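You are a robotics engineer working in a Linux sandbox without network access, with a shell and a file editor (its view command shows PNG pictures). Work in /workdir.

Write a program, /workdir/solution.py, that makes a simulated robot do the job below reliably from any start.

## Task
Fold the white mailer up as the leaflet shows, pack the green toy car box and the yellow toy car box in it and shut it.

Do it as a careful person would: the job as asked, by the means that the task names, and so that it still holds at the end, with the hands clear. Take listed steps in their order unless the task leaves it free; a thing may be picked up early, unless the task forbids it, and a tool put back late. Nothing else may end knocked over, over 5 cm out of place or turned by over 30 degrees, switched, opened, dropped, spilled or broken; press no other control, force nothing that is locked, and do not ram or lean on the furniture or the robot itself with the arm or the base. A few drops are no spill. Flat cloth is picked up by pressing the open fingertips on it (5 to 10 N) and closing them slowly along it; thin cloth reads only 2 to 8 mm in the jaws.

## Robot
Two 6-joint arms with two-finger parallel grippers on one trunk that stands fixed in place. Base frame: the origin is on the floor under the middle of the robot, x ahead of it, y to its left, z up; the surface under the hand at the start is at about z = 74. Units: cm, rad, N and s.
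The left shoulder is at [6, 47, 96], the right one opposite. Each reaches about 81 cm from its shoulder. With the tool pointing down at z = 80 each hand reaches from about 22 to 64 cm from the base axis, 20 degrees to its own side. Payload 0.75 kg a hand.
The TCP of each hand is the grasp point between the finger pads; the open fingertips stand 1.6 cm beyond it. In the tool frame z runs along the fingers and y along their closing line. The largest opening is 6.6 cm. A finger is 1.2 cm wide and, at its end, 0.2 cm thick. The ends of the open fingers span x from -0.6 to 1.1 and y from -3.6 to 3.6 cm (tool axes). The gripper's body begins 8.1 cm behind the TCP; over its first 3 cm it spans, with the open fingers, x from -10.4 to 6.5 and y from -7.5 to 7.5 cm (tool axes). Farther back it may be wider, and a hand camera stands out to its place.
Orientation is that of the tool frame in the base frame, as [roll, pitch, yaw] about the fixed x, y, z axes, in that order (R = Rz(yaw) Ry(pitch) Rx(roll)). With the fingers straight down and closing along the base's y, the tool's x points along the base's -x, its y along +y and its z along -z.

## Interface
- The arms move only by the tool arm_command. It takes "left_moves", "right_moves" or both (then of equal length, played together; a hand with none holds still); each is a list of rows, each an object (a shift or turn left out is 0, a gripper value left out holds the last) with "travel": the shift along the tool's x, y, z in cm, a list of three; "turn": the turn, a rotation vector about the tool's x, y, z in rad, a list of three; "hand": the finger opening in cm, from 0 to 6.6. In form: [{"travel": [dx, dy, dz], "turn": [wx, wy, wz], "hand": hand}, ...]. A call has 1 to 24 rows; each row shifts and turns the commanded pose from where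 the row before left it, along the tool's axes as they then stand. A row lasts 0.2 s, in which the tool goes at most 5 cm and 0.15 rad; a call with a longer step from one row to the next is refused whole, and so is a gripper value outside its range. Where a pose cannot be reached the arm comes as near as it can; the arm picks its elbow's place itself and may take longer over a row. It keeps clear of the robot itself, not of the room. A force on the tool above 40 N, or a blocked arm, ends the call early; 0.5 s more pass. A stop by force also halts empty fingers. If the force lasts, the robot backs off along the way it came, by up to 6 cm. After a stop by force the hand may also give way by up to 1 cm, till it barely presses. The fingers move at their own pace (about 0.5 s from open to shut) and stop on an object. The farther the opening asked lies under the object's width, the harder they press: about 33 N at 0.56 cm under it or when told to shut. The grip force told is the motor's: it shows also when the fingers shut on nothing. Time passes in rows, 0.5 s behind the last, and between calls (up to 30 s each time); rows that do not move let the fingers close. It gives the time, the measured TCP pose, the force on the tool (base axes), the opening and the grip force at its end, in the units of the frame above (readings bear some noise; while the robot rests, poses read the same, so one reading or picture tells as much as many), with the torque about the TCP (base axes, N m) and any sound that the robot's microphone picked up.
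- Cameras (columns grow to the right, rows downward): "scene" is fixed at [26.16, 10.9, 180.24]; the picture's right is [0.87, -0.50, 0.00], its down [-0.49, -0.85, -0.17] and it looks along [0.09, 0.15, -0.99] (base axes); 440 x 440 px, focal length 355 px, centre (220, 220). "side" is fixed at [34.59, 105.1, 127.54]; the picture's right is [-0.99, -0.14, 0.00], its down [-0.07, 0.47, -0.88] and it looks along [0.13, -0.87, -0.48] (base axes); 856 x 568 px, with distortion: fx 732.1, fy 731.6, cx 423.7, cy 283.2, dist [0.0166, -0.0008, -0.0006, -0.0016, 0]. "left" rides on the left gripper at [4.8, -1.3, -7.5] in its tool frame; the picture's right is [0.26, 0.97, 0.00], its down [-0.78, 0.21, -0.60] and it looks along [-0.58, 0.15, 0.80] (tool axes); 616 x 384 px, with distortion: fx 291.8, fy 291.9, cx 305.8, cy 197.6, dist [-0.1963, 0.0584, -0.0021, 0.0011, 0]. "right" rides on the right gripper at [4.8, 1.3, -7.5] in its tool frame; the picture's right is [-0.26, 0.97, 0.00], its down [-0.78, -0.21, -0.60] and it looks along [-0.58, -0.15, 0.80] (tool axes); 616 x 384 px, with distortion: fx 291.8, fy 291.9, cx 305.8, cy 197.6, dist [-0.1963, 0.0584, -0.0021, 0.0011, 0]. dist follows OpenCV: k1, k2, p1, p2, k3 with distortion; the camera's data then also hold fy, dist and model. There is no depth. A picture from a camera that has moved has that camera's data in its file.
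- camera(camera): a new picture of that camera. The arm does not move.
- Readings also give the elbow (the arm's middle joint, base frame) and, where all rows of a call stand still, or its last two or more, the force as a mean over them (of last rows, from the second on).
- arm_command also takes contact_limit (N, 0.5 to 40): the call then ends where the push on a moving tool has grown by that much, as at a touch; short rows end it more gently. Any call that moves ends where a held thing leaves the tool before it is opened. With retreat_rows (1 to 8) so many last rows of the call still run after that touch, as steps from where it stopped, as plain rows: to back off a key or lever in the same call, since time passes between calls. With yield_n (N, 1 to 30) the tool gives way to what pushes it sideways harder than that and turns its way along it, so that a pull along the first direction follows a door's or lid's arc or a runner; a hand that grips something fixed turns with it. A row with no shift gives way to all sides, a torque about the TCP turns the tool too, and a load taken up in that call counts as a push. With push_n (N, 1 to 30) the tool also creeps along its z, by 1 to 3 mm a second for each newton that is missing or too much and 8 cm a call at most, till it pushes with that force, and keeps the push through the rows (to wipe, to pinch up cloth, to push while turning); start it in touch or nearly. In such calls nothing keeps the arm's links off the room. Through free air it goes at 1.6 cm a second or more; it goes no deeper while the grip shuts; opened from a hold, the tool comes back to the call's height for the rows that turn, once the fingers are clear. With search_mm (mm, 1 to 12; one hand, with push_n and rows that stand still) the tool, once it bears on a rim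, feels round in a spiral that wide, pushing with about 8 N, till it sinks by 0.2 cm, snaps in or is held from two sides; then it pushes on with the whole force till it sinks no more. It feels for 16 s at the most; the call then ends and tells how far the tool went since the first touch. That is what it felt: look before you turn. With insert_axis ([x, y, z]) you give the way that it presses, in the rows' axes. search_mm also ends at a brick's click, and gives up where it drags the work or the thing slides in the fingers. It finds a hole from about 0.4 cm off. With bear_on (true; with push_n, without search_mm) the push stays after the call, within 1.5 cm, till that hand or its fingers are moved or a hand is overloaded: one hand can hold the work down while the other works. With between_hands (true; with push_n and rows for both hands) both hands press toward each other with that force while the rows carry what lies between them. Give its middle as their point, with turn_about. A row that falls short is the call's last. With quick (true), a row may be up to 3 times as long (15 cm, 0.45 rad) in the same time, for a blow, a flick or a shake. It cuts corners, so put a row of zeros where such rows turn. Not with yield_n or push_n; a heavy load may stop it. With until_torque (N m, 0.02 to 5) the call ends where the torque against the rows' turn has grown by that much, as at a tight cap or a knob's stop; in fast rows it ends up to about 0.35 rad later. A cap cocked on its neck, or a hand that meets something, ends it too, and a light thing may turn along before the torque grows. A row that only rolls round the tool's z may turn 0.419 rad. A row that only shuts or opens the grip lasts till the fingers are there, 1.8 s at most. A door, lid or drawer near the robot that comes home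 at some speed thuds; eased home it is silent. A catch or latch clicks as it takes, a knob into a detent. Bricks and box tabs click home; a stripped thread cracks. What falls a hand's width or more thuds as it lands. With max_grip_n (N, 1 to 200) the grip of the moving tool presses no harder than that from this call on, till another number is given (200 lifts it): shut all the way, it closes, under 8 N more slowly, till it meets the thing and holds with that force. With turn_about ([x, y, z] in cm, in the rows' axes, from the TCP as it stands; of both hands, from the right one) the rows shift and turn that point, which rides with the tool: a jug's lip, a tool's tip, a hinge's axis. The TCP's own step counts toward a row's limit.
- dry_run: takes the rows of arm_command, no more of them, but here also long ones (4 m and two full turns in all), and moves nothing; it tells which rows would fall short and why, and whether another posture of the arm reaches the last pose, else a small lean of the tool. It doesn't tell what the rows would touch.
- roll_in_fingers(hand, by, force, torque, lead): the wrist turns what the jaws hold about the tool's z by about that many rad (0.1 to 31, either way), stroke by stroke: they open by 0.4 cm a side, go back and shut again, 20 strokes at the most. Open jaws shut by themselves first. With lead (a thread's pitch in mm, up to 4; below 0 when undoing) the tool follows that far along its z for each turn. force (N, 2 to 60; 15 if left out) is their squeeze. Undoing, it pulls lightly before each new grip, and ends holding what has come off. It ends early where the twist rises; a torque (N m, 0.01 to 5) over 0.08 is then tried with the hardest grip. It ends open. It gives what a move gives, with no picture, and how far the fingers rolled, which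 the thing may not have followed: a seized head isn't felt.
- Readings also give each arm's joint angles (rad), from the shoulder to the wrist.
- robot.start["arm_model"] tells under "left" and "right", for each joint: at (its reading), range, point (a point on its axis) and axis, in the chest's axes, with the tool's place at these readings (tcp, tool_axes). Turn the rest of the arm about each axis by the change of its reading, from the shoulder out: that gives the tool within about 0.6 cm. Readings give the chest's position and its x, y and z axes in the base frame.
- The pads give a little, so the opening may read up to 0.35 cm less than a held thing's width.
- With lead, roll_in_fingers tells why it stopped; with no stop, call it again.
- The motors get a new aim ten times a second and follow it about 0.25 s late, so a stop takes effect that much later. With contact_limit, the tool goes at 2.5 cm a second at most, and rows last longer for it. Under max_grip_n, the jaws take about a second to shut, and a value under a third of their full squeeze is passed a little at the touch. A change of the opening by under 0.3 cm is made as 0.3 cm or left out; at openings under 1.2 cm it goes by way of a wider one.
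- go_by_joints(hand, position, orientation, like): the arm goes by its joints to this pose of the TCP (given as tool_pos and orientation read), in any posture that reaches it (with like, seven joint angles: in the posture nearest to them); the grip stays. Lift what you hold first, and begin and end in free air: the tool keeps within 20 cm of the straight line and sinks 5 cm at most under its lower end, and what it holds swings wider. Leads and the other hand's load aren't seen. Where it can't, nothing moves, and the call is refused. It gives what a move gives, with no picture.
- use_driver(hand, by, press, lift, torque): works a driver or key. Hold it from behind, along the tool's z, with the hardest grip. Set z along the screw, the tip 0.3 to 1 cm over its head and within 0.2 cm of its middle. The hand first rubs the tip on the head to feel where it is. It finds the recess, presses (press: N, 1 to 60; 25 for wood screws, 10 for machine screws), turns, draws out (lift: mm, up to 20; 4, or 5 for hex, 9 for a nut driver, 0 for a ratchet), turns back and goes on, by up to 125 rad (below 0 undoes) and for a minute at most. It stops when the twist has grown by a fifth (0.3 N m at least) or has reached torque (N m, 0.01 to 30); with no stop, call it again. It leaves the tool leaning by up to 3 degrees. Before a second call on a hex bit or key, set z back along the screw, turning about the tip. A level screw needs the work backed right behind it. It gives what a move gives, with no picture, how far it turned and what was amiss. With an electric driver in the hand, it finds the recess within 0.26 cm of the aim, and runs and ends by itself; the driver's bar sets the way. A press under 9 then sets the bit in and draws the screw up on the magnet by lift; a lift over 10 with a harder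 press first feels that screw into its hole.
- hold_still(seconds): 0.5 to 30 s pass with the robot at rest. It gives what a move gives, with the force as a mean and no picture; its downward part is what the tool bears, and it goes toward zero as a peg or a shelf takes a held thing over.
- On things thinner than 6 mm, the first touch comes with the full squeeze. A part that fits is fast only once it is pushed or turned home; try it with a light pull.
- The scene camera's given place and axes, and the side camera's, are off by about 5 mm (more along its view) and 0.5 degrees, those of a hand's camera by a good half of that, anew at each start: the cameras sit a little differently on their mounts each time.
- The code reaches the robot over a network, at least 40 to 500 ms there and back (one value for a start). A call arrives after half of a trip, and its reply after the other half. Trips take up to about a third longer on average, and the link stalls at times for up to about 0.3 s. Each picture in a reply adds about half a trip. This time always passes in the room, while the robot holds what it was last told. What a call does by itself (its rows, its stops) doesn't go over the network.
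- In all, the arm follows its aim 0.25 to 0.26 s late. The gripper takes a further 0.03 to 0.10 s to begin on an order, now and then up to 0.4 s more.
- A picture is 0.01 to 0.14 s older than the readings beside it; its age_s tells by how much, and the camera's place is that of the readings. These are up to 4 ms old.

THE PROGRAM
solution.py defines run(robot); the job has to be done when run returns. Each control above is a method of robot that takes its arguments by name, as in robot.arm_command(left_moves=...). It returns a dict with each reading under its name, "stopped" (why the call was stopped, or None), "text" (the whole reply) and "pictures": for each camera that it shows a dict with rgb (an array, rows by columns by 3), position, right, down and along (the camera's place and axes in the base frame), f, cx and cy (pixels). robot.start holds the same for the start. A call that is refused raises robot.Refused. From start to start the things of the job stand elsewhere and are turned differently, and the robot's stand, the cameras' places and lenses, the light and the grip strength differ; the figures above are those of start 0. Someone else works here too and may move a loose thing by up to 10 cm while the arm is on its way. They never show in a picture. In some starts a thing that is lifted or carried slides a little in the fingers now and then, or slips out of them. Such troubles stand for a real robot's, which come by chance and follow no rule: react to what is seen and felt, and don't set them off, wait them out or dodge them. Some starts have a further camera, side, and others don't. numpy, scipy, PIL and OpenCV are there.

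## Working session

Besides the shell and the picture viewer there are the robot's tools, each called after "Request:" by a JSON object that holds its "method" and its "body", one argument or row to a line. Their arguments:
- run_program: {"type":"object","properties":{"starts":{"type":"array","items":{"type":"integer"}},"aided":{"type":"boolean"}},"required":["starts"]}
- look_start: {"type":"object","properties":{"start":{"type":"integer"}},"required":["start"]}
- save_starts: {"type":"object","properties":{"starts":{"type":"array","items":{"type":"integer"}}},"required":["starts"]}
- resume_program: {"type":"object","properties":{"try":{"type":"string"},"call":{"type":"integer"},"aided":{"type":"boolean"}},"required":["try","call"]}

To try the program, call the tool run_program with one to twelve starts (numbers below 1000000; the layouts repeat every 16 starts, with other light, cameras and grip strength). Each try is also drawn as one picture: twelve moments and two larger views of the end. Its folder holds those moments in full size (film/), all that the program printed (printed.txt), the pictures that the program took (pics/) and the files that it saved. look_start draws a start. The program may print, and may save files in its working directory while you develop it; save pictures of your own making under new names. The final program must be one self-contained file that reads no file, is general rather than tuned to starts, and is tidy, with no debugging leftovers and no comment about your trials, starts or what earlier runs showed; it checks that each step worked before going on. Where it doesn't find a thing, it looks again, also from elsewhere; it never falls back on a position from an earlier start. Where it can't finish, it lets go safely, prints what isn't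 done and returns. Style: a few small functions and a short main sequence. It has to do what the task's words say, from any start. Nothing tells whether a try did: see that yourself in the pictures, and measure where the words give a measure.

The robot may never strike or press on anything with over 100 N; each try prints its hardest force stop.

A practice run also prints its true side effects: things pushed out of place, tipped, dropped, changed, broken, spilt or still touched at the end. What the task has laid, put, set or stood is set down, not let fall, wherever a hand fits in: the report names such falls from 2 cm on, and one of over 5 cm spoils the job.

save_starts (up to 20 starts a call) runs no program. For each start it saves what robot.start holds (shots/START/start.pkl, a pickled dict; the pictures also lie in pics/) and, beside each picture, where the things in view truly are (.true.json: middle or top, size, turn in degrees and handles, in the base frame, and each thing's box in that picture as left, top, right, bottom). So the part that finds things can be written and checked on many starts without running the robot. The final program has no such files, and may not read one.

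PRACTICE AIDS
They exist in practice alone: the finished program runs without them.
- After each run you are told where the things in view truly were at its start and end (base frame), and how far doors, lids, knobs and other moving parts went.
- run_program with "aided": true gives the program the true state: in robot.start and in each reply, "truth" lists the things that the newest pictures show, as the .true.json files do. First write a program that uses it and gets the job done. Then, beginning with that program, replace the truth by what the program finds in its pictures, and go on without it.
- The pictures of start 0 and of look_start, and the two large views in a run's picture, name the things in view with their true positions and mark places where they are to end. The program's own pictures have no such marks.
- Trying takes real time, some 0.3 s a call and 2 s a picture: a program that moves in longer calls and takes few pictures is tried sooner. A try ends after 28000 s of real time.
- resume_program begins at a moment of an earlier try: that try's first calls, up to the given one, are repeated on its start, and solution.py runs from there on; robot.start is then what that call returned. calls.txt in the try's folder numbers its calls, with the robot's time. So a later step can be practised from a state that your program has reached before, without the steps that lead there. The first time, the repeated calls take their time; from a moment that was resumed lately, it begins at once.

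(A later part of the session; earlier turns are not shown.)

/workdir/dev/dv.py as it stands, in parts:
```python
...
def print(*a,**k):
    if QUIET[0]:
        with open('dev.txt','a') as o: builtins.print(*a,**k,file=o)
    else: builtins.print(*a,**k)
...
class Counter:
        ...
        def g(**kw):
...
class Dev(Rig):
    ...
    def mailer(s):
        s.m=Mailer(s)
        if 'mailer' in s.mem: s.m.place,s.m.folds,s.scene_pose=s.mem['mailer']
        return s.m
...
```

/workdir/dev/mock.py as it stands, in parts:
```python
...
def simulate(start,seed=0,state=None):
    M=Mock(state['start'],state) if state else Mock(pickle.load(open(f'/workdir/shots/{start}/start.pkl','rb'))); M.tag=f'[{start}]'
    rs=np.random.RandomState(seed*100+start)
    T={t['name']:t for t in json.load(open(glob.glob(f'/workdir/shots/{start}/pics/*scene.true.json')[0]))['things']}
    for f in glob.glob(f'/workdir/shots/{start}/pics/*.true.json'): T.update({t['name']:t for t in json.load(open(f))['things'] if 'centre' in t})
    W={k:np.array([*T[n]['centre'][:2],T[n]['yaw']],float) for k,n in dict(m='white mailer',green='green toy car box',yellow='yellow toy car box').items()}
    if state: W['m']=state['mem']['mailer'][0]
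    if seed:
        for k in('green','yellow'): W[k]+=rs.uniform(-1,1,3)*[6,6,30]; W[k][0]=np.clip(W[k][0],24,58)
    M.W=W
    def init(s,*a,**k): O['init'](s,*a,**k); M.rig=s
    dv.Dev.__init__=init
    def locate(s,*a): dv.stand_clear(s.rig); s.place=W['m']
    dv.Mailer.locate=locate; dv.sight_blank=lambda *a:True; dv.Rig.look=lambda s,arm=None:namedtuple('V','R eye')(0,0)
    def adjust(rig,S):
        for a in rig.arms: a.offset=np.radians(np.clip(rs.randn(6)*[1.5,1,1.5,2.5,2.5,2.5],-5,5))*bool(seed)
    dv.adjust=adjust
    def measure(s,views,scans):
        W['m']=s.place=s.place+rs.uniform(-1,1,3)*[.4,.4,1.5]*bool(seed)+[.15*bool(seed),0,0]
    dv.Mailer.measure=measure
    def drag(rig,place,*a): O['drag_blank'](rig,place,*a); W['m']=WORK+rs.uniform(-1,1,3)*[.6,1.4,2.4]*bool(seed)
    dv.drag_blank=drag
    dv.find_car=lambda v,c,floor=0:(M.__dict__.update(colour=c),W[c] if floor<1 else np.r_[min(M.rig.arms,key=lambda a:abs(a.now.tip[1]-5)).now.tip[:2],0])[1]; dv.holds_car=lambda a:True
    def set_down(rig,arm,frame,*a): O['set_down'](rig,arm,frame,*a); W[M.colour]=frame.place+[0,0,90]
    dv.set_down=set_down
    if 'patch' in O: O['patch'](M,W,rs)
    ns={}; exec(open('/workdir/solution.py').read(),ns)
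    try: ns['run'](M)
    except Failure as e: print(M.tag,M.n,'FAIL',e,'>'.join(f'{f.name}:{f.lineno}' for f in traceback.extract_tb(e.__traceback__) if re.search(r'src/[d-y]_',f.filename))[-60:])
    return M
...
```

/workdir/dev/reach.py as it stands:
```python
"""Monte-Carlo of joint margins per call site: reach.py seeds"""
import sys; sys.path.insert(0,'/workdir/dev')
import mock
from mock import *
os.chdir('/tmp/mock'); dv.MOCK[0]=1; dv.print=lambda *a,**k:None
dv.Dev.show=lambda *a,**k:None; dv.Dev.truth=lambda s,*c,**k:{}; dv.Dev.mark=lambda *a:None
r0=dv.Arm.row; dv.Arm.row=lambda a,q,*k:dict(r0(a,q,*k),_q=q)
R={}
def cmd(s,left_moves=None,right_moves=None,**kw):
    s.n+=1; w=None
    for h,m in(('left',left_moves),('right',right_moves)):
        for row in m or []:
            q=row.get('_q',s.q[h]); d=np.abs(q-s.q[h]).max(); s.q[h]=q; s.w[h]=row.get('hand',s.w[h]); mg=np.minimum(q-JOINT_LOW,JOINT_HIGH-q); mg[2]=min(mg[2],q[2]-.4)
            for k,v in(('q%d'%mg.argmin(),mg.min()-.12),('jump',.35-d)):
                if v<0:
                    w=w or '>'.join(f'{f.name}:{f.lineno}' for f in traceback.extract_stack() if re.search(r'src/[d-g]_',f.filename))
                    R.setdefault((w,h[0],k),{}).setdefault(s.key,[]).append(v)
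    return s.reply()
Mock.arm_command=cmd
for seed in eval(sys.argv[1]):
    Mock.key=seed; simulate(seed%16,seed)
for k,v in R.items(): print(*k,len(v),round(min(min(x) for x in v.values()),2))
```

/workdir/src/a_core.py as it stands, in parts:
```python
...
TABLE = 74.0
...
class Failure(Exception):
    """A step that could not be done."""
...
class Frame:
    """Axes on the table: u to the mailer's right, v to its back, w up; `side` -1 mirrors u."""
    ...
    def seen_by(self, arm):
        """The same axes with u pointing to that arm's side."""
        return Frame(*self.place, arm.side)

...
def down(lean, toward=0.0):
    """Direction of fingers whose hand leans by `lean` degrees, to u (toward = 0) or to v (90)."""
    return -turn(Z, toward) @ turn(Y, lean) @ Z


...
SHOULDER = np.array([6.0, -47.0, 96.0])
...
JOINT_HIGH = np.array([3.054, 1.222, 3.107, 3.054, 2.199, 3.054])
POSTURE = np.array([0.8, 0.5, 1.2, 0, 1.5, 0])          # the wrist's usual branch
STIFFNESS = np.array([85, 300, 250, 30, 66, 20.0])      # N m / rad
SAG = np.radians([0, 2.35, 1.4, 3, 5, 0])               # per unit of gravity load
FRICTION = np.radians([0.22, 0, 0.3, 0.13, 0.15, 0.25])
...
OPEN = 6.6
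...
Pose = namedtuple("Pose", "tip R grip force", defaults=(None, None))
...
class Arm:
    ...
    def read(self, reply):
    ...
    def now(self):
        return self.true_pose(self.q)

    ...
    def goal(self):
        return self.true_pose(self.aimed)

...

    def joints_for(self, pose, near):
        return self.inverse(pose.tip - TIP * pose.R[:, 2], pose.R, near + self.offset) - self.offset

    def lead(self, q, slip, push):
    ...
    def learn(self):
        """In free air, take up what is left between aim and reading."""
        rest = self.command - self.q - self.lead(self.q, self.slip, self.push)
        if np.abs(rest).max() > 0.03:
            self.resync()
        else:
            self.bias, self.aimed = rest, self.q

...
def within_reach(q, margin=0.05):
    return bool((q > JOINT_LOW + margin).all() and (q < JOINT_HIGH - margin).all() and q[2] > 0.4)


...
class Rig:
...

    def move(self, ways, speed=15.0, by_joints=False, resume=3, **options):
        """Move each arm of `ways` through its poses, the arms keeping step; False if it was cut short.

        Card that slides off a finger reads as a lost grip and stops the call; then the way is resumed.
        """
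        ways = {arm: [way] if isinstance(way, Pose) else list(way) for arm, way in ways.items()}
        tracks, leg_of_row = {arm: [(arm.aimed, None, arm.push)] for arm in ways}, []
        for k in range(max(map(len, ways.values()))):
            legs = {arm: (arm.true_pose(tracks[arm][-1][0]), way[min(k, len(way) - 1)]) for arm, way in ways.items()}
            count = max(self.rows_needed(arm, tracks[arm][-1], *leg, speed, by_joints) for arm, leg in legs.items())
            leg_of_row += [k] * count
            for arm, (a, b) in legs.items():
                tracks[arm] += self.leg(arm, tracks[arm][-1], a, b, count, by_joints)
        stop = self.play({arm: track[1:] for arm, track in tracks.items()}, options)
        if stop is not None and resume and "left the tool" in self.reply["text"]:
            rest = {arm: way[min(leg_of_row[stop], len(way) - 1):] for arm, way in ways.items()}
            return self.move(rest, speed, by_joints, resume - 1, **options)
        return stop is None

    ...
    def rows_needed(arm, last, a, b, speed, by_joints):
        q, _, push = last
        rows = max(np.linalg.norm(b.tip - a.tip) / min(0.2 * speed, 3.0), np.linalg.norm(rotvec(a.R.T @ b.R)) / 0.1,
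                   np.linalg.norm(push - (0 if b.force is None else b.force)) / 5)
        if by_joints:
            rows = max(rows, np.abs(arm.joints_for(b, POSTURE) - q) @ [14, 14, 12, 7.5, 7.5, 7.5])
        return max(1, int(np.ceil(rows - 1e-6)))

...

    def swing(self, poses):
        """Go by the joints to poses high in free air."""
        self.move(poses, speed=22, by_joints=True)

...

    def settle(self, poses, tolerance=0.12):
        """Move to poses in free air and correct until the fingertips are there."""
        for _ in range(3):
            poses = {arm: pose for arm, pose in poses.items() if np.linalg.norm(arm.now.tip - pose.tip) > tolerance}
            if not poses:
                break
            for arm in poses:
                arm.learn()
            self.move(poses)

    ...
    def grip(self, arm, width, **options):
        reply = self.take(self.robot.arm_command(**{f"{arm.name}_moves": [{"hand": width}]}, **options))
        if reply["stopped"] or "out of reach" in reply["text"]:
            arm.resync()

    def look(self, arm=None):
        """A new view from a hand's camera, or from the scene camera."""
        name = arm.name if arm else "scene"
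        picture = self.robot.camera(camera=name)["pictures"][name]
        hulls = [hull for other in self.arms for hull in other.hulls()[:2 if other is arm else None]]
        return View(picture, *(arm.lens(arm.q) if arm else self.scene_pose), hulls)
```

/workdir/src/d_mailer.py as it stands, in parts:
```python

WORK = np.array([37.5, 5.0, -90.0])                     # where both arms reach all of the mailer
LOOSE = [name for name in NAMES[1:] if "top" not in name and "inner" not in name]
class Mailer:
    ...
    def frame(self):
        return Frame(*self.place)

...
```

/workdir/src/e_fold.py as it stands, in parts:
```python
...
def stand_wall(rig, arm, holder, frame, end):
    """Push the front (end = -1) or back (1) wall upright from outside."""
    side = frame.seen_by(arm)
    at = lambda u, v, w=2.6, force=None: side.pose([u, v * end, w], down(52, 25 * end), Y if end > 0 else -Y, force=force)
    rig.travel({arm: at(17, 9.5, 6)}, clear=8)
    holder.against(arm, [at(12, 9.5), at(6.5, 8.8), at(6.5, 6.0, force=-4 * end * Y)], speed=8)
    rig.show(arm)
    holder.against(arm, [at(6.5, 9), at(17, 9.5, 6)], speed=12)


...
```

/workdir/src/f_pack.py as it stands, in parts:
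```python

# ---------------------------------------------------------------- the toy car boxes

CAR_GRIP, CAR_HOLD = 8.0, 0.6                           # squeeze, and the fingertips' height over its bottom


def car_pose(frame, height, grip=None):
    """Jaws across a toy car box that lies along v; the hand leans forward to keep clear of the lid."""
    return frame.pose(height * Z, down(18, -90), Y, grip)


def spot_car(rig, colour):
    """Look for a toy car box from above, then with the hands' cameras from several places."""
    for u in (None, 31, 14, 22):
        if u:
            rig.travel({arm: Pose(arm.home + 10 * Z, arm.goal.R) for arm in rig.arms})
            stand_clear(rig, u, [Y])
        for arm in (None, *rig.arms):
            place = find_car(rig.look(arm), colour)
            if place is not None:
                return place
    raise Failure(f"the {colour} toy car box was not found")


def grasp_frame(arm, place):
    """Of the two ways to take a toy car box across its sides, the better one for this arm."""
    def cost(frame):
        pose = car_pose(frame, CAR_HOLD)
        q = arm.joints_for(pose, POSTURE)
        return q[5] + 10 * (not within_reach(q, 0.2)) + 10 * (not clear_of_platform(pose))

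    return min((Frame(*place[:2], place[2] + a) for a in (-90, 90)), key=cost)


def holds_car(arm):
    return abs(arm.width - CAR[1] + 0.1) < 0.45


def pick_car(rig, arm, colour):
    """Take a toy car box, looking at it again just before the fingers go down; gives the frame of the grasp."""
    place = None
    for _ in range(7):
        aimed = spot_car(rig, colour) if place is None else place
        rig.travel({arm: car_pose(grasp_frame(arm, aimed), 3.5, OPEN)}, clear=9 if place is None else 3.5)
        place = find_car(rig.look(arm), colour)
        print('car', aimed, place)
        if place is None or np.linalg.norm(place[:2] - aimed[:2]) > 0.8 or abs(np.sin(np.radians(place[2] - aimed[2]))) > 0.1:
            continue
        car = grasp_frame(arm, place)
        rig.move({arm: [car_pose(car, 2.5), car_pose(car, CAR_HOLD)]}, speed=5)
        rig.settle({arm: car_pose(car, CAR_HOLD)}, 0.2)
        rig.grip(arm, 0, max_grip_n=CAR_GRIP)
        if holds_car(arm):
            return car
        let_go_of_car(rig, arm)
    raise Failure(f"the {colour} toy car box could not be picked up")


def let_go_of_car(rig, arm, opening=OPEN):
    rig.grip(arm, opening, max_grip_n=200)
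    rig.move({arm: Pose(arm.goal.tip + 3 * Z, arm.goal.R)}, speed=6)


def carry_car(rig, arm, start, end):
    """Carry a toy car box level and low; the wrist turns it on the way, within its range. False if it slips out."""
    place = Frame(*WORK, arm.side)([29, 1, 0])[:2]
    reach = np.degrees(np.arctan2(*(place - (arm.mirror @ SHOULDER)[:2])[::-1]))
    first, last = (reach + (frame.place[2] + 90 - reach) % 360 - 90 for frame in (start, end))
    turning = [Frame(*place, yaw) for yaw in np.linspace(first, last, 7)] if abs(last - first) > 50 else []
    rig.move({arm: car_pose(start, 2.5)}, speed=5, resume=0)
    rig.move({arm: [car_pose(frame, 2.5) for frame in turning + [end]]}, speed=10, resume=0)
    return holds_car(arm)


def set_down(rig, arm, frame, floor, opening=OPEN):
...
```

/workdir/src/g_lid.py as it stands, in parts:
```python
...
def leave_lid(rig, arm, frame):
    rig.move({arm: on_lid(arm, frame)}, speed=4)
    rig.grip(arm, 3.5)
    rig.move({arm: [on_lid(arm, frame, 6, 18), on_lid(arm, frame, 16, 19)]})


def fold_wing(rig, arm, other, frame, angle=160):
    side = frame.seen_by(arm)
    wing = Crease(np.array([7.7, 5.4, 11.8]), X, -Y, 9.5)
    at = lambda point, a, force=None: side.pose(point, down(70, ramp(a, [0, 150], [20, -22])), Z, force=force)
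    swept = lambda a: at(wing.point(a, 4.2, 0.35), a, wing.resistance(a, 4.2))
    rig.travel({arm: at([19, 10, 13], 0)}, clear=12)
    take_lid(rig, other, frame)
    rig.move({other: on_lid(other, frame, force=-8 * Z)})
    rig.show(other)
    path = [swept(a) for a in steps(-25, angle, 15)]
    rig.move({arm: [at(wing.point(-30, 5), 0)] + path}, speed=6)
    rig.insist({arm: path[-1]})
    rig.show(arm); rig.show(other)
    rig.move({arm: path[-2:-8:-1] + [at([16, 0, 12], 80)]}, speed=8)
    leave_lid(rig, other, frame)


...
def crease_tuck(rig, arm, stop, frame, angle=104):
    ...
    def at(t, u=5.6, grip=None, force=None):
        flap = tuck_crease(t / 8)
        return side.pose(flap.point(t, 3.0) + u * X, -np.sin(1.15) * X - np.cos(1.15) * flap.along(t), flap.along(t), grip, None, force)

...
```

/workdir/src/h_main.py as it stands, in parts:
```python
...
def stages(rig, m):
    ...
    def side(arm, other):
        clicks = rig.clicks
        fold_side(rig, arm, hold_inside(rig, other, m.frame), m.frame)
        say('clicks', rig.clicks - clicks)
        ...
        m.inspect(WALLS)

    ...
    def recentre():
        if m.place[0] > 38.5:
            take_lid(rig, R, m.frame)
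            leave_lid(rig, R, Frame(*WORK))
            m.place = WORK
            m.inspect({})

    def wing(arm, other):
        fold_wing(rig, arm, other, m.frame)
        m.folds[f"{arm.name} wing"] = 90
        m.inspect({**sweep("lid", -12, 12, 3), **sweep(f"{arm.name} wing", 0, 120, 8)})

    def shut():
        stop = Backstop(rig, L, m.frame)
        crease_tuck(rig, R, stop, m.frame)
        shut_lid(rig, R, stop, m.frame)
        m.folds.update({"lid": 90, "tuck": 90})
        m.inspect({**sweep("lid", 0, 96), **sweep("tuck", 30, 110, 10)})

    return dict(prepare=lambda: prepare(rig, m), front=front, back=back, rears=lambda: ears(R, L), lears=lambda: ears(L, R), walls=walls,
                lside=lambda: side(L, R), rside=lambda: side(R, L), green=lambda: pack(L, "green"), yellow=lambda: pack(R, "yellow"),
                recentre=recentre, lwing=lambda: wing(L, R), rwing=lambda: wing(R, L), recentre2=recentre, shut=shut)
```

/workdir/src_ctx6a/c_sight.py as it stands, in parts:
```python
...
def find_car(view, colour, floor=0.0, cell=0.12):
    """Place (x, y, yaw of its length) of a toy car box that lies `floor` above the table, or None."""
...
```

```bash
cd /workdir && python3 - <<'E'
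import re
p='src/a_core.py'; s=open(p).read()
s=s.replace("POSTURE = np.array([0.8, 0.5, 1.2, 0, 1.5, 0])          # the wrist's usual branch\n","POSTURE = np.array([0.8, 0.5, 1.2, 0, 1.5, 0])          # the wrist's usual branch\nFLIPPED = POSTURE * [1, 1, 1, 1, -1, 1]\n")
s=s.replace("def move(self, ways, speed=15.0, by_joints=False,","def move(self, ways, speed=15.0, posture=None,")
s=s.replace("        Card that slides off a finger","        With a posture the way goes by the joints. Card that slides off a finger")
s=s.replace("speed, by_joints","speed, posture").replace("count, by_joints","count, posture").replace("if by_joints:","if posture is not None:").replace("arm.joints_for(b, POSTURE)","arm.joints_for(b, posture)")
a=s.index("    def swing("); b=s.index("    def settle(")
s=s[:a]+'''    def swing(self, poses, posture=POSTURE):
        """Go by the joints to poses in free air."""
        self.move(poses, speed=20, posture=posture)

    def travel(self, poses, clear=12.0, exact=True, posture=POSTURE):
        """Rise to `clear` above the table, go over to the poses and come down; wide turns are made at the side."""
        high = lambda pose: Pose(np.r_[pose.tip[:2], max(pose.tip[2], TABLE + clear)], pose.R, pose.grip)
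        low = {arm: high(arm.goal) for arm in poses if arm.goal.tip[2] < TABLE + clear - 0.3}
        if low:
            self.move(low)
        turning = [arm for arm, pose in poses.items() if np.abs(arm.joints_for(pose, posture) - arm.aimed).max() > 0.8]
        if turning:
            self.swing({arm: Pose(arm.home, arm.goal.R) for arm in turning}, POSTURE)
            self.swing({arm: Pose(arm.home, poses[arm].R, poses[arm].grip) for arm in turning}, posture)
        self.swing({arm: high(pose) for arm, pose in poses.items()}, posture)
        for arm in poses:
            arm.learn()
        if exact:
            self.move(poses)
            self.settle(poses, 0.25)

'''+s[b:]
s=s.replace('''            self.swing({arm: Pose(arm.home, arm.goal.R) for arm in turning}, POSTURE)
''','''            self.swing({arm: Pose(arm.home, arm.goal.R) for arm in turning}, AS_IS)
''').replace("FLIPPED = POSTURE * [1, 1, 1, 1, -1, 1]\n","FLIPPED = POSTURE * [1, 1, 1, 1, -1, 1]\nAS_IS = ()\n")
s=s.replace('''    def joints_for(self, pose, near):
''','''    def joints_for(self, pose, near):
        near = near if len(near) else np.r_[self.aimed[:3], 0.9 * self.aimed[3], self.aimed[4], 0]
''')
open(p,'w').write(s)

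p='src/e_fold.py'; s=open(p).read()
s=s.replace("rig.travel({arm: at(17, 9.5, 6)}, clear=8)","rig.travel({arm: at(17, 9.5, 6)}, clear=8, posture=POSTURE if end > 0 else FLIPPED)")
open(p,'w').write(s)

p='src/g_lid.py'; s=open(p).read()
s=s.replace("np.sin(1.15)","np.sin(1.25)").replace("np.cos(1.15)","np.cos(1.25)")
s=s.replace("def fold_wing(rig, arm, other, frame, angle=160):","def fold_wing(rig, arm, other, frame, goal, angle=160):").replace("    leave_lid(rig, other, frame)\n","    leave_lid(rig, other, goal)\n")
open(p,'w').write(s)

p='src/f_pack.py'; s=open(p).read()
a=s.index("def spot_car"); b=s.index("def grasp_frame")
s='''

# ---------------------------------------------------------------- the toy car boxes

CAR_GRIP, CAR_HOLD = 8.0, 0.6                           # squeeze, and the fingertips' height over its bottom
PACKING_LEAN = 18                                       # keeps the hand clear of the upright lid


class Grasp(namedtuple("Grasp", "x y heading lean")):
    """Jaws across a toy car box: the hand's camera is toward `heading`, and the hand leans away from it."""

    def pose(self, height, grip=None):
        return Frame(self.x, self.y, self.heading).pose(height * Z, down(self.lean, 180), X, grip)

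    def twist(self, arm):
        """The heading from 0 to 360 degrees, counted from where the wrist's range ends."""
        x, y = np.array(self[:2]) - (arm.mirror @ SHOULDER)[:2]
        return (self.heading - np.degrees(np.arctan2(y, x))) % 360

    def twisted(self, arm, twist):
        return self._replace(heading=self.heading + twist - self.twist(arm))


def choose_grasp(arm, place):
    """A way to take a toy car box that the arm reaches: if it can be, the one in which it is packed."""
    for lean in (PACKING_LEAN, -18, 34, -34):
        for grasp in sorted((Grasp(*place[:2], place[2] + a, lean) for a in (0, 180)), key=lambda g: -arm.side * g.twist(arm)):
            poses = [grasp.pose(height) for height in (CAR_HOLD, 3.5, 9)]
            joints = [arm.joints_for(pose, POSTURE) for pose in poses]
            if all(within_reach(q, 0.12) and q[2] > 0.5 and q[4] > 0.2 for q in joints) and all(map(clear_of_platform, poses)):
                return grasp
    raise Failure(f"the {arm.name} arm cannot reach the toy car box")


'''+s[a:b]+'''def holds_car(arm):
    return abs(arm.width - CAR[1] + 0.1) < 0.45


def pick_car(rig, arm, colour):
    """Take a toy car box, looking at it again just before the fingers go down; gives the grasp."""
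    place = None
    for _ in range(7):
        grasp = choose_grasp(arm, spot_car(rig, colour) if place is None else place)
        rig.travel({arm: grasp.pose(3.5, OPEN)}, clear=9 if place is None else 3.5)
        place = find_car(rig.look(arm), colour)
        print('car', grasp, place)
        if place is None:
            continue
        askew = (place[2] - grasp.heading + 90) % 180 - 90
        if np.linalg.norm(place[:2] - grasp[:2]) > 0.8 or abs(askew) > 5:
            continue
        grasp = Grasp(*place[:2], grasp.heading + askew, grasp.lean)
        rig.move({arm: [grasp.pose(2.5), grasp.pose(CAR_HOLD)]}, speed=5)
        rig.settle({arm: grasp.pose(CAR_HOLD)}, 0.2)
        rig.grip(arm, 0, max_grip_n=CAR_GRIP)
        if holds_car(arm):
            return grasp
        let_go_of_car(rig, arm)
    raise Failure(f"the {colour} toy car box could not be picked up")


def let_go_of_car(rig, arm, opening=OPEN):
    rig.grip(arm, opening, max_grip_n=200)
    rig.move({arm: Pose(arm.goal.tip + 3 * Z, arm.goal.R)}, speed=6)


def carry_car(rig, arm, start, end):
    """Carry a toy car box level and low, making a wide turn in free room beside the mailer. False if it slips out."""
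    first, last = start.twist(arm), end.twist(arm)
    via = Grasp(38.5, WORK[1] - 29 * arm.side, 0, start.lean)
    stages = [start, via.twisted(arm, first), via.twisted(arm, last), end] if abs(last - first) > 50 else [start, end]
    way = [Grasp(*row[:2], 0, start.lean).twisted(arm, row[2]).pose(2.5) for a, b in zip(stages, stages[1:])
           for row in np.linspace([*a[:2], a.twist(arm)], [*b[:2], b.twist(arm)], 4)[1:]]
    rig.move({arm: start.pose(2.5)}, speed=5, resume=0)
    if holds_car(arm):
        rig.move({arm: way}, speed=10, resume=0)
    return holds_car(arm)


def set_down(rig, arm, grasp, floor, opening=OPEN):
    rig.move({arm: grasp.pose(floor + CAR_HOLD + 1)}, speed=5, resume=0)
    rig.move({arm: grasp.pose(floor + CAR_HOLD - 0.1)._replace(force=-Z)}, speed=2, resume=0)
    let_go_of_car(rig, arm, opening)


def put_aside(rig, arm, grasp):
    """Lay the held toy car box where it is out of the way and easy to take again. False if it slips out."""
    aside = Grasp(51, WORK[1] - 30 * arm.side, 180 * (grasp.lean < 0) - 10 * arm.side, grasp.lean)
    if not carry_car(rig, arm, grasp, aside):
        let_go_of_car(rig, arm)
        return False
    set_down(rig, arm, aside, 0)
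    rig.move({arm: aside.pose(16)})
    return True


def park_car(rig, arm, colour):
    if not any(put_aside(rig, arm, pick_car(rig, arm, colour)) for _ in range(4)):
        raise Failure(f"the {colour} toy car box could not be moved aside")


def pack_car(rig, arm, colour, frame):
    """Lay a toy car box in the mailer on that arm's side, allowing for where it sits in the fingers."""
    at = lambda u, v: Grasp(*frame.seen_by(arm)([u, v, 0])[:2], frame.place[2] + 90, PACKING_LEAN)
    over = [at(u, v).pose(8.5) for u, v in ((15, -1), (6, -0.3), (2.55, 0.3))]
    for _ in range(5):
        grasp = pick_car(rig, arm, colour)
        if grasp.lean != PACKING_LEAN:
            put_aside(rig, arm, grasp)
        elif not carry_car(rig, arm, grasp, at(18, -2)):
            let_go_of_car(rig, arm)
        else:
            rig.move({arm: over}, speed=10, resume=0)
            rig.settle({arm: over[-1]})
            seen = find_car(rig.look(arm), colour, arm.now.tip[2] - TABLE - CAR_HOLD) if holds_car(arm) else None
            ahead = np.inf if seen is None else (np.r_[seen[:2], 0] - arm.now.tip) @ frame.axes[:, 1]
            print('ahead', ahead)
            if abs(ahead) < 1.5:
                set_down(rig, arm, at(2.55, 0.45 - ahead), CARD, 4.7)
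                return rig.move({arm: [at(2.55, 0).pose(9, 3), at(17, -2).pose(12)]}, speed=10)
            rig.move({arm: over[1::-1] + [at(24, -2).pose(8.5)]}, speed=10, resume=0)
            set_down(rig, arm, at(24, -2), 0)
    raise Failure(f"the {colour} toy car box could not be packed")
'''
open(p,'w').write(s)

p='src/h_main.py'; s=open(p).read()
s=s.replace('''        if m.place[0] > 38.5:
''','''        if (np.abs(m.place - WORK) > [1.3, 1.5, 3]).any():
''').replace('''        fold_wing(rig, arm, other, m.frame)
''','''        goal = WORK if arm is L else SHUTTING
        fold_wing(rig, arm, other, m.frame, Frame(*goal))
        m.place = goal
''').replace('''rside=lambda: side(R, L), green''','''rside=lambda: side(R, L), recentre=recentre, green''').replace("recentre=recentre, lwing","lwing").replace(" recentre2=recentre,","")
open(p,'w').write(s)
p='src/d_mailer.py'; s=open(p).read()
s=s.replace("WORK = np.array([37.5, 5.0, -90.0]) ","WORK = np.array([37.2, 5.0, -90.0]) ").replace("LOOSE =","SHUTTING = np.array([37.2, 2.0, -90.0])                 # nearer to the right arm, which shuts the lid\nLOOSE =")
open(p,'w').write(s)
p='dev/mock.py'; s=open(p).read()
s=s.replace("+[.15*bool(seed),0,0]","+[(.4 if len(scans)>1 and 'lid' not in scans else 0)*bool(seed),0,0]")
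s=s.replace("W[M.colour]=frame.place+[0,0,90]","W[M.colour]=np.array(frame[:3])").replace("*[6,6,30]","*[6,6,8]")
open(p,'w').write(s)
E
time (python3 dev/reach.py 'range(1,17)' > /tmp/r1.txt 2>&1 & python3 dev/reach.py 'range(17,33)' > /tmp/r2.txt 2>&1; wait); cat /tmp/r1.txt; grep FAIL /tmp/r2.txt
```

```text
[3] 11 FAIL the right arm cannot reach the toy car box dle:9>park_car:111><genexpr>:111>pick_car:56>choose_grasp:32
shut_lid:111>leave:60 l q1 3 -0.02
stand_clear:60 r q2 1 -0.02
fold_back_wall:127>against:42 r q5 5 -0.05
fold_back_wall:128 r q5 5 -0.05
fold_back_wall:130>against:42 r q5 5 -0.05
[3] 11 FAIL the right arm cannot reach the toy car box dle:9>park_car:111><genexpr>:111>pick_car:56>choose_grasp:32
real	1m4.298s
user	2m6.216s
sys	0m0.798s
```

Request:
{"method": "run_program", "body": {
  "starts": [0,14],
  "aided": true
}}

```text
start 0: the program crashed; ended at 923 s after 388 calls; force stops 14, the hardest at 51 N; side effects: swap mailer right inner is still touched; picture: runs/043_start0/film.png
truly, at the start (base frame, cm): white mailer middle [40.4, 23.9, 74.1], turned -54.0 degrees; green toy car box middle [39.7, 47.3, 74.9], turned 12.0 degrees; white mailer inside top [40.7, 24.2, 74.3], turned -54.0 degrees; yellow toy car box middle [40.3, -9.4, 74.9], turned 19.0 degrees; white mailer right front ear middle [40.1, 10.3, 74.1], turned to -0.0 degrees (shut 90.0, open 0.0); white mailer left inner wall middle [29.3, 38.9, 74.1], turned to 0.0 degrees (shut 90.0, open 0.0); white mailer left wall top middle [31.3, 36.2, 74.1], turned to 0.0 degrees (shut 90.0, open 0.0); white mailer front wall middle [33.6, 18.9, 74.1], turned to 0.0 degrees (shut 90.0, open 0.0); white mailer left back ear middle [40.6, 37.6, 74.1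], turned to 0.0 degrees (shut 90.0, open 0.0); white mailer left outer wall middle [33.3, 33.5, 74.1], turned to -0.0 degrees (shut 90.0, open 0.0); white mailer left lid wing middle [48.0, 41.9, 74.1], turned to 0.0 degrees (shut 90.0, open 0.0); white mailer right outer wall middle [47.4, 14.4, 74.1], turned to -0.0 degrees (shut 90.0, open 0.0); white mailer right wall top middle [49.4, 11.6, 74.1], turned to 0.0 degrees (shut 90.0, open 0.0); white mailer right inner wall middle [51.4, 9.0, 74.1], turned to 0.0 degrees (shut 90.0, open 0.0); white mailer left front ear middle [27.2, 27.8, 74.1], turned to -0.0 degrees (shut 90.0, open 0.0); white mailer back wall middle [47.2, 29.0, 74.1], turned to -0.0 degrees (shut 90.0, open 0.0)
truly, at the end (base frame, cm): white mailer middle [32.1, 20.9, 77.8], turned -105.0 degrees; green toy car box middle [39.7, 47.3, 74.9], turned 12.0 degrees; white mailer inside top [32.5, 20.8, 77.6], turned -105.0 degrees; yellow toy car box middle [51.4, -25.4, 74.9], turned -10.0 degrees; white mailer right inner wall middle [27.0, 3.0, 77.8], turned to -0.3 degrees (shut 90.0, open 0.0); white mailer left front ear middle [29.1, 33.0, 83.4], turned to -1.5 degrees (shut 90.0, open 0.0); white mailer right wall top middle [28.0, 6.2, 77.9], turned to -2.2 degrees (shut 90.0, open 0.0); white mailer right outer wall middle [28.9, 9.4, 77.9], turned to -0.4 degrees (shut 90.0, open 0.0); white mailer left wall top middle [38.8, 32.2, 81.5], turned to 33.0 degrees (shut 90.0, open 0.0); white mailer left outer wall middle [36.5, 30.8, 79.5], turned to 51.5 degrees (shut 90.0, open 0.0); white mailer left inner wall middle [39.0, 29.3, 82.6], turned to 72.9 degrees (shut 90.0, open 0.0); white mailer right back ear middle [35.4,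 11.3, 77.5], turned to 92.9 degrees (shut 90.0, open 0.0); white mailer front wall middle [26.2, 22.5, 83.6], turned to 2.9 degrees (shut 90.0, open 0.0); white mailer right front ear middle [23.4, 12.0, 83.6], turned to -0.0 degrees (shut 90.0, open 0.0); white mailer left back ear middle [39.8, 27.4, 77.4], turned to 93.5 degrees (shut 90.0, open 0.0); white mailer right lid wing middle [43.3, 7.5, 78.8], turned to 1.3 degrees (shut 90.0, open 0.0)
truly, parts that move: white mailer right front ear turns from 90 (shut) to 0 (open) degrees: -0 at the start, -0 to 0.1 on the way, -0 at the end; white mailer left inner wall turns from 90 (shut) to 0 (open) degrees: 0 at the start, 0 to 126.1 on the way, 72.9 at the end; white mailer left wall top turns from 90 (shut) to 0 (open) degrees: 0 at the start, 0 to 58.7 on the way, 33 at the end; white mailer front wall turns from 90 (shut) to 0 (open) degrees: 0 at the start, 0 to 5 on the way, 2.9 at the end; white mailer left back ear turns from 90 (shut) to 0 (open) degrees: 0 at the start, -16.2 to 168.4 on the way, 93.5 at the end; white mailer left outer wall turns from 90 (shut) to 0 (open) degrees: -0 at the start, -0.1 to 91.7 on the way, 51.5 at the end; white mailer left lid wing turns from 90 (shut) to 0 (open) degrees: 0 at the start, 0 to 0.9 on the way, 0.8 at the end; white mailer right outer wall turns from 90 (shut) to 0 (open) degrees: -0 at the start, -0.4 to 3.9 on the way, -0.4 at the end
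prepare 116 
front 151 [ 38.1   5.  -89. ] [-0.3  0.3  0.7] 
back 208 [ 38.3   4.9 -91. ] [-0.3  0.4  0.7] lbe-5+5 bw-0+79 rbe-7+7 fw0+56
rears 241 [ 38.5   4.7 -91. ] [-0.3  0.3  0.8] bw-0+60 rbe94 fw0+56 rfe0-12
lears 276 [ 38.6   4.9 -91. ] [-0.3  0.4  0.7] lbe94 bw-0+70 fw0+54
walls 311 [ 38.8   5.2 -91. ] [-0.3  0.3  0.6] bw-0+80 fw0+54
clicks 0
lside 361 [ 31.3  20.4 -94. ] [ 10.1 -17.    8.3] lbe87+7 bw79-7 low52+39 lwt32+58 liw72+18 fw3+92
Traceback (most recent call last):
  File "solution.py", line 4, in run
    CHEAT[0]=1; drive(robot)
                ~~~~~^^^^^^^
  File "/workdir/dev/dv.py", line 106, in drive
    m.note=''; S[k](); b.mark(k); say(k,b.robot.n,m.note)
               ~~~~^^
  File "/workdir/src/h_main.py", line 98, in <lambda>
    lside=lambda: side(L, R), rside=lambda: side(R, L), recentre=recentre, green=lambda: pack(L, "green"), yellow=lambda: pack(R, "yellow"),
                                            ~~~~^^^^^^
  File "/workdir/src/h_main.py", line 67, in side
    fold_side(rig, arm, hold_inside(rig, other, m.frame), m.frame)
    ~~~~~~~~~^^^^^^^^^^^^^^^^^^^^^^^^^^^^^^^^^^^^^^^^^^^^^^^^^^^^^
  File "/workdir/src/e_fold.py", line 187, in fold_side
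    roll_side(rig, arm, holder, frame)
    ~~~~~~~~~^^^^^^^^^^^^^^^^^^^^^^^^^
  File "/workdir/src/e_fold.py", line 212, in roll_side
    rig.move({arm: [astride(89, 138, 4.2, 2)] + [jaws([9, 0, w], lean, 4, -2 * Z, X) for w, lean in ((1.6, 12), (1.1, 2))]}, speed=2)
    ~~~~~~~~^^^^^^^^^^^^^^^^^^^^^^^^^^^^^^^^^^^^^^^^^^^^^^^^^^^^^^^^^^^^^^^^^^^^^^^^^^^^^^^^^^^^^^^^^^^^^^^^^^^^^^^^^^^^^^^^^^^^^^^^^
  File "/workdir/src/a_core.py", line 271, in move
    tracks[arm] += self.leg(arm, tracks[arm][-1], a, b, count, posture)
                   ~~~~~~~~^^^^^^^^^^^^^^^^^^^^^^^^^^^^^^^^^^^^^^^^^^^^
  File "/workdir/src/a_core.py", line 300, in leg
    raise Failure(f"the {arm.name} arm cannot reach {b.tip.round()} {q.round(2)}")
dv.Failure: the right arm cannot reach [30. 13. 75.] [ 1.27  1.24  0.46 -0.23  1.22  1.44]

start 14: the program crashed; ended at 830 s after 367 calls; force stops 2, the hardest at 43 N; side effects: swap mailer is still touched; swap mailer left inner is still touched; picture: runs/043_start14/film.png
truly, at the start (base frame, cm): white mailer middle [32.3, 14.4, 74.1], turned -96.0 degrees; green toy car box middle [49.6, 42.4, 74.9], turned -28.0 degrees; white mailer inside top [32.7, 14.4, 74.3], turned -96.0 degrees; yellow toy car box middle [38.9, -11.4, 74.9], turned 20.0 degrees; white mailer right inner wall middle [30.2, -4.1, 74.1], turned to 0.0 degrees (shut 90.0, open 0.0); white mailer right wall top middle [30.6, -0.8, 74.1], turned to 0.0 degrees (shut 90.0, open 0.0); white mailer right back ear middle [39.3, 2.7, 74.1], turned to 0.0 degrees (shut 90.0, open 0.0); white mailer right outer wall middle [31.0, 2.6, 74.1], turned to -0.0 degrees (shut 90.0, open 0.0); white mailer right lid wing middle [47.8, 2.7, 74.1], turned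 to 0.0 degrees (shut 90.0, open 0.0); white mailer right front ear middle [22.8, 4.6, 74.1], turned to -0.0 degrees (shut 90.0, open 0.0); white mailer back wall middle [40.7, 13.5, 74.1], turned to -0.0 degrees (shut 90.0, open 0.0); white mailer lid middle [48.9, 12.6, 74.1], turned to -0.0 degrees (shut 90.0, open 0.0); white mailer front wall middle [23.9, 15.4, 74.1], turned to 0.0 degrees (shut 90.0, open 0.0); white mailer left inner wall middle [34.4, 32.9, 74.1], turned to 0.0 degrees (shut 90.0, open 0.0); white mailer left wall top middle [34.0, 29.6, 74.1], turned to 0.0 degrees (shut 90.0, open 0.0); white mailer left back ear middle [41.8, 24.3, 74.1], turned to 0.0 degrees (shut 90.0, open 0.0)
truly, at the end (base frame, cm): white mailer middle [38.3, 20.6, 74.1], turned -76.0 degrees; green toy car box middle [49.6, 42.4, 74.9], turned -28.0 degrees; white mailer inside top [38.7, 20.7, 74.3], turned -76.0 degrees; yellow toy car box middle [51.4, -24.5, 74.9], turned -10.0 degrees; white mailer right inner wall middle [42.8, 2.5, 74.3], turned to -0.3 degrees (shut 90.0, open 0.0); white mailer right wall top middle [42.0, 5.8, 74.3], turned to -0.7 degrees (shut 90.0, open 0.0); white mailer front wall middle [32.4, 19.1, 77.1], turned to 77.2 degrees (shut 90.0, open 0.0); white mailer left front ear middle [32.6, 28.0, 77.5], turned to 88.0 degrees (shut 90.0, open 0.0); white mailer back wall middle [44.4, 22.1, 77.1], turned to 72.0 degrees (shut 90.0, open 0.0); white mailer right outer wall middle [41.2, 9.1, 74.2], turned to 1.4 degrees (shut 90.0, open 0.0); white mailer left back ear middle [40.1, 29.9, 77.7], turned to 88.8 degrees (shut 90.0, open 0.0); white mailer left outer wall middle [35.6, 31.4, 76.2], turned to 42.2 degrees (shut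 90.0, open 0.0); white mailer left inner wall middle [35.6, 31.2, 79.9], turned to 104.8 degrees (shut 90.0, open 0.0); white mailer right front ear middle [36.8, 10.8, 77.5], turned to 74.9 degrees (shut 90.0, open 0.0); white mailer right back ear middle [44.2, 13.4, 77.7], turned to 92.1 degrees (shut 90.0, open 0.0); white mailer left wall top middle [35.0, 33.8, 78.5], turned to 11.3 degrees (shut 90.0, open 0.0)
truly, parts that move: white mailer right inner wall turns from 90 (shut) to 0 (open) degrees: 0 at the start, -1.2 to 0.7 on the way, -0.3 at the end; white mailer right wall top turns from 90 (shut) to 0 (open) degrees: 0 at the start, -1.5 to 0.6 on the way, -0.7 at the end; white mailer right back ear turns from 90 (shut) to 0 (open) degrees: 0 at the start, -46.8 to 172 on the way, 92.1 at the end; white mailer right outer wall turns from 90 (shut) to 0 (open) degrees: -0 at the start, -1.6 to 1.4 on the way, 1.4 at the end; white mailer right lid wing turns from 90 (shut) to 0 (open) degrees: 0 at the start, 0 to 0.1 on the way, 0 at the end; white mailer right front ear turns from 90 (shut) to 0 (open) degrees: -0 at the start, -77.1 to 172 on the way, 74.9 at the end; white mailer back wall turns from 90 (shut) to 0 (open) degrees: -0 at the start, -0 to 92.5 on the way, 72 at the end; white mailer lid turns from 90 (shut) to 0 (open) degrees: -0 at the start, -0.6 to 0.1 on the way, -0.6 at the end
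prepare 102 
front 134 [ 37.7   5.5 -91. ] [-0.2 -0.2  0.2] lfe-38 fw0+87 rfe-38
back 192 [ 38.3   5.3 -91. ] [-0.2 -0.2 -0.2] lbe-8+8 bw-0+81 rbe-4 fw0+86
rears 227 [ 38.5   5.2 -91. ] [-0.3 -0.2 -0.1] bw-0+62 rbe93 fw0+81 rfe95
lears 266 [ 37.5   3.  -85. ] [-0.3 -0.1  0.2] lbe91 lfe93 bw-0+68 fw0+76 rfe75+6
walls 303 [ 36.5   0.7 -81. ] [-0.2 -0.  -0.2] bw-0+80 fw0+75
clicks 0
lside 351 [ 38.1  20.2 -78. ] [ -3.5 -18.7  -0.3] liw77+13 lwt8+82 low51+35 lfe88+5 bw72 fw77-18
Traceback (most recent call last):
  File "solution.py", line 4, in run
    CHEAT[0]=1; drive(robot)
                ~~~~~^^^^^^^
  File "/workdir/dev/dv.py", line 106, in drive
    m.note=''; S[k](); b.mark(k); say(k,b.robot.n,m.note)
               ~~~~^^
  File "/workdir/src/h_main.py", line 98, in <lambda>
    lside=lambda: side(L, R), rside=lambda: side(R, L), recentre=recentre, green=lambda: pack(L, "green"), yellow=lambda: pack(R, "yellow"),
                                            ~~~~^^^^^^
  File "/workdir/src/h_main.py", line 67, in side
    fold_side(rig, arm, hold_inside(rig, other, m.frame), m.frame)
    ~~~~~~~~~^^^^^^^^^^^^^^^^^^^^^^^^^^^^^^^^^^^^^^^^^^^^^^^^^^^^^
  File "/workdir/src/e_fold.py", line 185, in fold_side
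    holder.against(arm, [at(flap.point(3, 5.7), -3 * X)] + path, speed=6)
    ~~~~~~~~~~~~~~^^^^^^^^^^^^^^^^^^^^^^^^^^^^^^^^^^^^^^^^^^^^^^^^^^^^^^^
  File "/workdir/src/e_fold.py", line 42, in against
    self.rig.move({arm: path, self.arm: [self.pose._replace(force=back(pose)) for pose in path]}, speed=speed)
    ~~~~~~~~~~~~~^^^^^^^^^^^^^^^^^^^^^^^^^^^^^^^^^^^^^^^^^^^^^^^^^^^^^^^^^^^^^^^^^^^^^^^^^^^^^^^^^^^^^^^^^^^^^
  File "/workdir/src/a_core.py", line 271, in move
    tracks[arm] += self.leg(arm, tracks[arm][-1], a, b, count, posture)
                   ~~~~~~~~^^^^^^^^^^^^^^^^^^^^^^^^^^^^^^^^^^^^^^^^^^^^
  File "/workdir/src/a_core.py", line 300, in leg
    raise Failure(f"the {arm.name} arm cannot reach {b.tip.round()} {q.round(2)}")
dv.Failure: the right arm cannot reach [40. 10. 83.] [0.93 1.19 0.38 0.32 1.29 0.74]
```

```bash
cd /workdir && for s in 0 14; do echo == $s; grep -v "locate\|^car\|MARK" runs/043_start$s/dev.txt | cut -c1-150 | head -48; done
```

```text
== 0
adjust [ 0.35  0.17 -0.46  0.01  1.95  0.21] [ 0.25  0.44 -0.42  0.46  0.79 -1.36] [-0.2  -0.04  0.18] [-0.34 -0.24  0.2 ] [ 0.12  0.54 -1.12 -0.  ] [
77 >> ['stopped in row 1 (right hand): the force on the tool passed its limit at 40 N (the readings are from after the']
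adjust [-0.35 -0.36  0.23  0.09  2.03 -0.37] [ 0.34  0.11 -0.41  0.39  0.71 -1.59] [-0.28  0.1   0.17] [-0.52 -0.35  0.54] [ 0.32 -0.24  0.2   0.03] [
prepare 116 
floor [ 0.25 -0.87  0.03]
edge [ 0.12 -0.23  0.06]
150 [ 38.1   5.  -89. ] [-0.3  0.3  0.7] 
front 151 [ 38.1   5.  -89. ] [-0.3  0.3  0.7] 
floor [ 1.03 -0.24  0.1 ]
edge [ 0.   -0.44  0.08]
193  r tip [9.66 2.2  3.24] F [ 2.  6. 13.] w 0.26
207 [ 38.3   4.9 -91. ] [-0.3  0.4  0.7] lbe-5+5 bw-0+79 rbe-7+7 fw0+56
back 208 [ 38.3   4.9 -91. ] [-0.3  0.4  0.7] lbe-5+5 bw-0+79 rbe-7+7 fw0+56
218  r tip [ 5.66 -4.01  1.08] F [ 0. -1.  2.] w 0.0
228  r tip [5.49 3.92 1.41] F [-4.  4. -5.] w 0.0
240 [ 38.5   4.7 -91. ] [-0.3  0.3  0.8] bw-0+60 rbe94 fw0+56 rfe0-12
rears 241 [ 38.5   4.7 -91. ] [-0.3  0.3  0.8] bw-0+60 rbe94 fw0+56 rfe0-12
253  l tip [-5.56 -4.04  1.21] F [1. 0. 2.] w 0.0
263  l tip [-5.61  3.96  1.23] F [-1.  1. -3.] w 0.0
275 [ 38.6   4.9 -91. ] [-0.3  0.4  0.7] lbe94 bw-0+70 fw0+54
lears 276 [ 38.6   4.9 -91. ] [-0.3  0.4  0.7] lbe94 bw-0+70 fw0+54
289  l tip [-6.83 -5.09  2.77] F [-2. -4.  3.] w 0.0
298  l tip [-6.47  5.34  2.26] F [ 3. 10. -4.] w 0.0
310 [ 38.8   5.2 -91. ] [-0.3  0.3  0.6] bw-0+80 fw0+54
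walls 311 [ 38.8   5.2 -91. ] [-0.3  0.3  0.6] bw-0+80 fw0+54
floor [ 1.19 -0.17  0.16]
edge [ 0.12 -0.09  0.23]
333 125 l tip [-7.17 -2.08  3.85] F [-4. -3.  3.] w 4.49
335 left l tip [-7.22 -2.04  3.73] F [-4. -2.  3.] w 4.22
336 low l tip [-7.19 -0.61  1.09] F [-4. -3.  3.] w 4.01
337 1.3 l tip [-8.72 -0.74  1.08] F [ 5.  2. -5.] w 1.46
339 hard l tip [-8.85 -0.82  1.15] F [ 4.  1. -3.] w 0.84
340 shut l tip [-8.81 -0.82  1.12] F [ 5.  3. -4.] w 0.91
341 drag l tip [-9.15 -0.93  0.65] F [-8. -7. 25.] w 0.94
347 open l tip [-8.89 -1.81  7.32] F [-4. -4.  2.] w 0.84
348 press l tip [-8.94 -3.61  4.96] F [ 3. -4.  8.] w 0.89
350 press l tip [-10.18  -2.71   4.62] F [2. 2. 3.] w 0.84
352 end l tip [-18.2   -2.69   9.67] F [ 4.  3. -2.] w 0.84
clicks 0
360 [ 31.3  20.4 -94. ] [ 10.1 -17.    8.3] lbe87+7 bw79-7 low52+39 lwt32+58 liw72+18 fw3+92
lside 361 [ 31.3  20.4 -94. ] [ 10.1 -17.    8.3] lbe87+7 bw79-7 low52+39 lwt32+58 liw72+18 fw3+92
365 >> ['stopped in row 3 (left hand): the force on the tool passed its limit at 51 N (the readings are from after the ']
366 >> ['stopped in row 2 (left hand): the force on the tool passed its limit at 40 N (the readings are from after the ']
367 >> ['stopped in row 1 (left hand): the force on the tool passed its limit at 44 N (the readings are from after the ']
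368 >> ['stopped in row 2 (left hand): the force on the tool passed its limit at 40 N (the readings are from after the ']
369 >> ['stopped in row 8 (left hand): the force on the tool passed its limit at 44 N (the readings are from after the ']
floor [0.97 0.64 0.64]
378 >> ['stopped in row 6 (left hand): the force on the tool passed its limit at 49 N (the readings are from after the ']
== 14
adjust [-1.61 -0.4  -0.02  4.68  1.    0.53] [ 0.41  0.48 -0.95 -1.87  2.52 -2.62] [-0.17 -0.04  0.21] [-0.21 -0.07  0.08] [-0.11 -0.63 -0.21  0.01] [
63 >> ['stopped in row 1 (left hand): the force on the tool passed its limit at 40 N (the readings are from after the ']
adjust [-1.78 -0.73  0.61  4.91  0.89  0.04] [ 0.47  0.06 -0.5  -1.83  2.6  -2.57] [-0.19  0.02  0.25] [-0.35 -0.16  0.36] [-0.05 -0.63  0.04  0.04] [
prepare 102 
floor [ 0.31 -1.01  0.01]
edge [ 0.21 -0.24  0.08]
133 [ 37.7   5.5 -91. ] [-0.2 -0.2  0.2] lfe-38 fw0+87 rfe-38
front 134 [ 37.7   5.5 -91. ] [-0.2 -0.2  0.2] lfe-38 fw0+87 rfe-38
floor [ 0.94 -0.21  0.17]
edge [-0.   -0.04  0.19]
177  r tip [9.75 2.62 3.45] F [ 6.  5. 20.] w 0.21
191 [ 38.3   5.3 -91. ] [-0.2 -0.2 -0.2] lbe-8+8 bw-0+81 rbe-4 fw0+86
back 192 [ 38.3   5.3 -91. ] [-0.2 -0.2 -0.2] lbe-8+8 bw-0+81 rbe-4 fw0+86
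204  r tip [ 5.57 -4.02  1.26] F [ 3. -4.  3.] w 0.0
214  r tip [5.57 3.95 1.5 ] F [-5.  4. -5.] w 0.0
226 [ 38.5   5.2 -91. ] [-0.3 -0.2 -0.1] bw-0+62 rbe93 fw0+81 rfe95
rears 227 [ 38.5   5.2 -91. ] [-0.3 -0.2 -0.1] bw-0+62 rbe93 fw0+81 rfe95
241  l tip [-5.66 -3.9   1.28] F [-3. -4.  3.] w 0.0
253  l tip [-5.54  3.87  1.18] F [ 2.  4. -5.] w 0.0
265 [ 37.5   3.  -85. ] [-0.3 -0.1  0.2] lbe91 lfe93 bw-0+68 fw0+76 rfe75+6
lears 266 [ 37.5   3.  -85. ] [-0.3 -0.1  0.2] lbe91 lfe93 bw-0+68 fw0+76 rfe75+6
280 >> ["left hand out of reach, approached as far as the arm can: row 2 (row 2: the arm would meet the robot's body; s"]
280  l tip [-15.    -9.59   4.69] F [-4.  0.  3.] w 0.0
281 >> ["left hand out of reach, approached as far as the arm can: row 1 (row 1: the arm would meet the robot's body; s"]
290  l tip [-6.2   5.67  2.66] F [ 4. 10. -4.] w 0.0
302 [ 36.5   0.7 -81. ] [-0.2 -0.  -0.2] bw-0+80 fw0+75
walls 303 [ 36.5   0.7 -81. ] [-0.2 -0.  -0.2] bw-0+80 fw0+75
floor [ 0.85 -0.13  0.2 ]
edge [-0.1   0.06  0.22]
324 >> ["left hand out of reach, approached as far as the arm can: row 5 (row 5: the arm can't take that pose from this"]
324 125 l tip [-7.25 -2.18  5.36] F [-5. -1.  5.] w 4.5
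326 left l tip [-7.3  -2.14  5.3 ] F [-5. -1.  4.] w 4.47
327 low l tip [-6.96 -0.77  0.8 ] F [-6. -3.  4.] w 3.93
328 1.3 l tip [-8.45 -0.55  0.8 ] F [ 7.  3. -4.] w 3.67
330 hard l tip [-8.54 -0.54  0.85] F [ 5.  3. -4.] w 3.67
331 shut l tip [-8.55 -0.54  0.86] F [ 5.  2. -3.] w 3.69
332 drag l tip [-8.57 -0.6   0.85] F [-14.  -6.  28.] w 3.72
337 open l tip [-8.4  -1.94  7.4 ] F [ 5.  2. -2.] w 3.67
338 press l tip [-9.65 -2.88  4.23] F [-0.  1.  2.] w 3.67
340 press l tip [-9.69 -2.89  4.32] F [2. 1. 2.] w 3.64
342 end l tip [-17.5   -2.63   9.98] F [ 7.  1. -2.] w 3.64
clicks 0
350 [ 38.1  20.2 -78. ] [ -3.5 -18.7  -0.3] liw77+13 lwt8+82 low51+35 lfe88+5 bw72 fw77-18
lside 351 [ 38.1  20.2 -78. ] [ -3.5 -18.7  -0.3] liw77+13 lwt8+82 low51+35 lfe88+5 bw72 fw77-18
floor [ 0.95 -0.27  0.13]
edge [ 0.22 -0.16  0.14]
365 >> ['stopped in row 2 (left hand): the force on the tool passed its limit at 43 N (the readings are from after the ']
```

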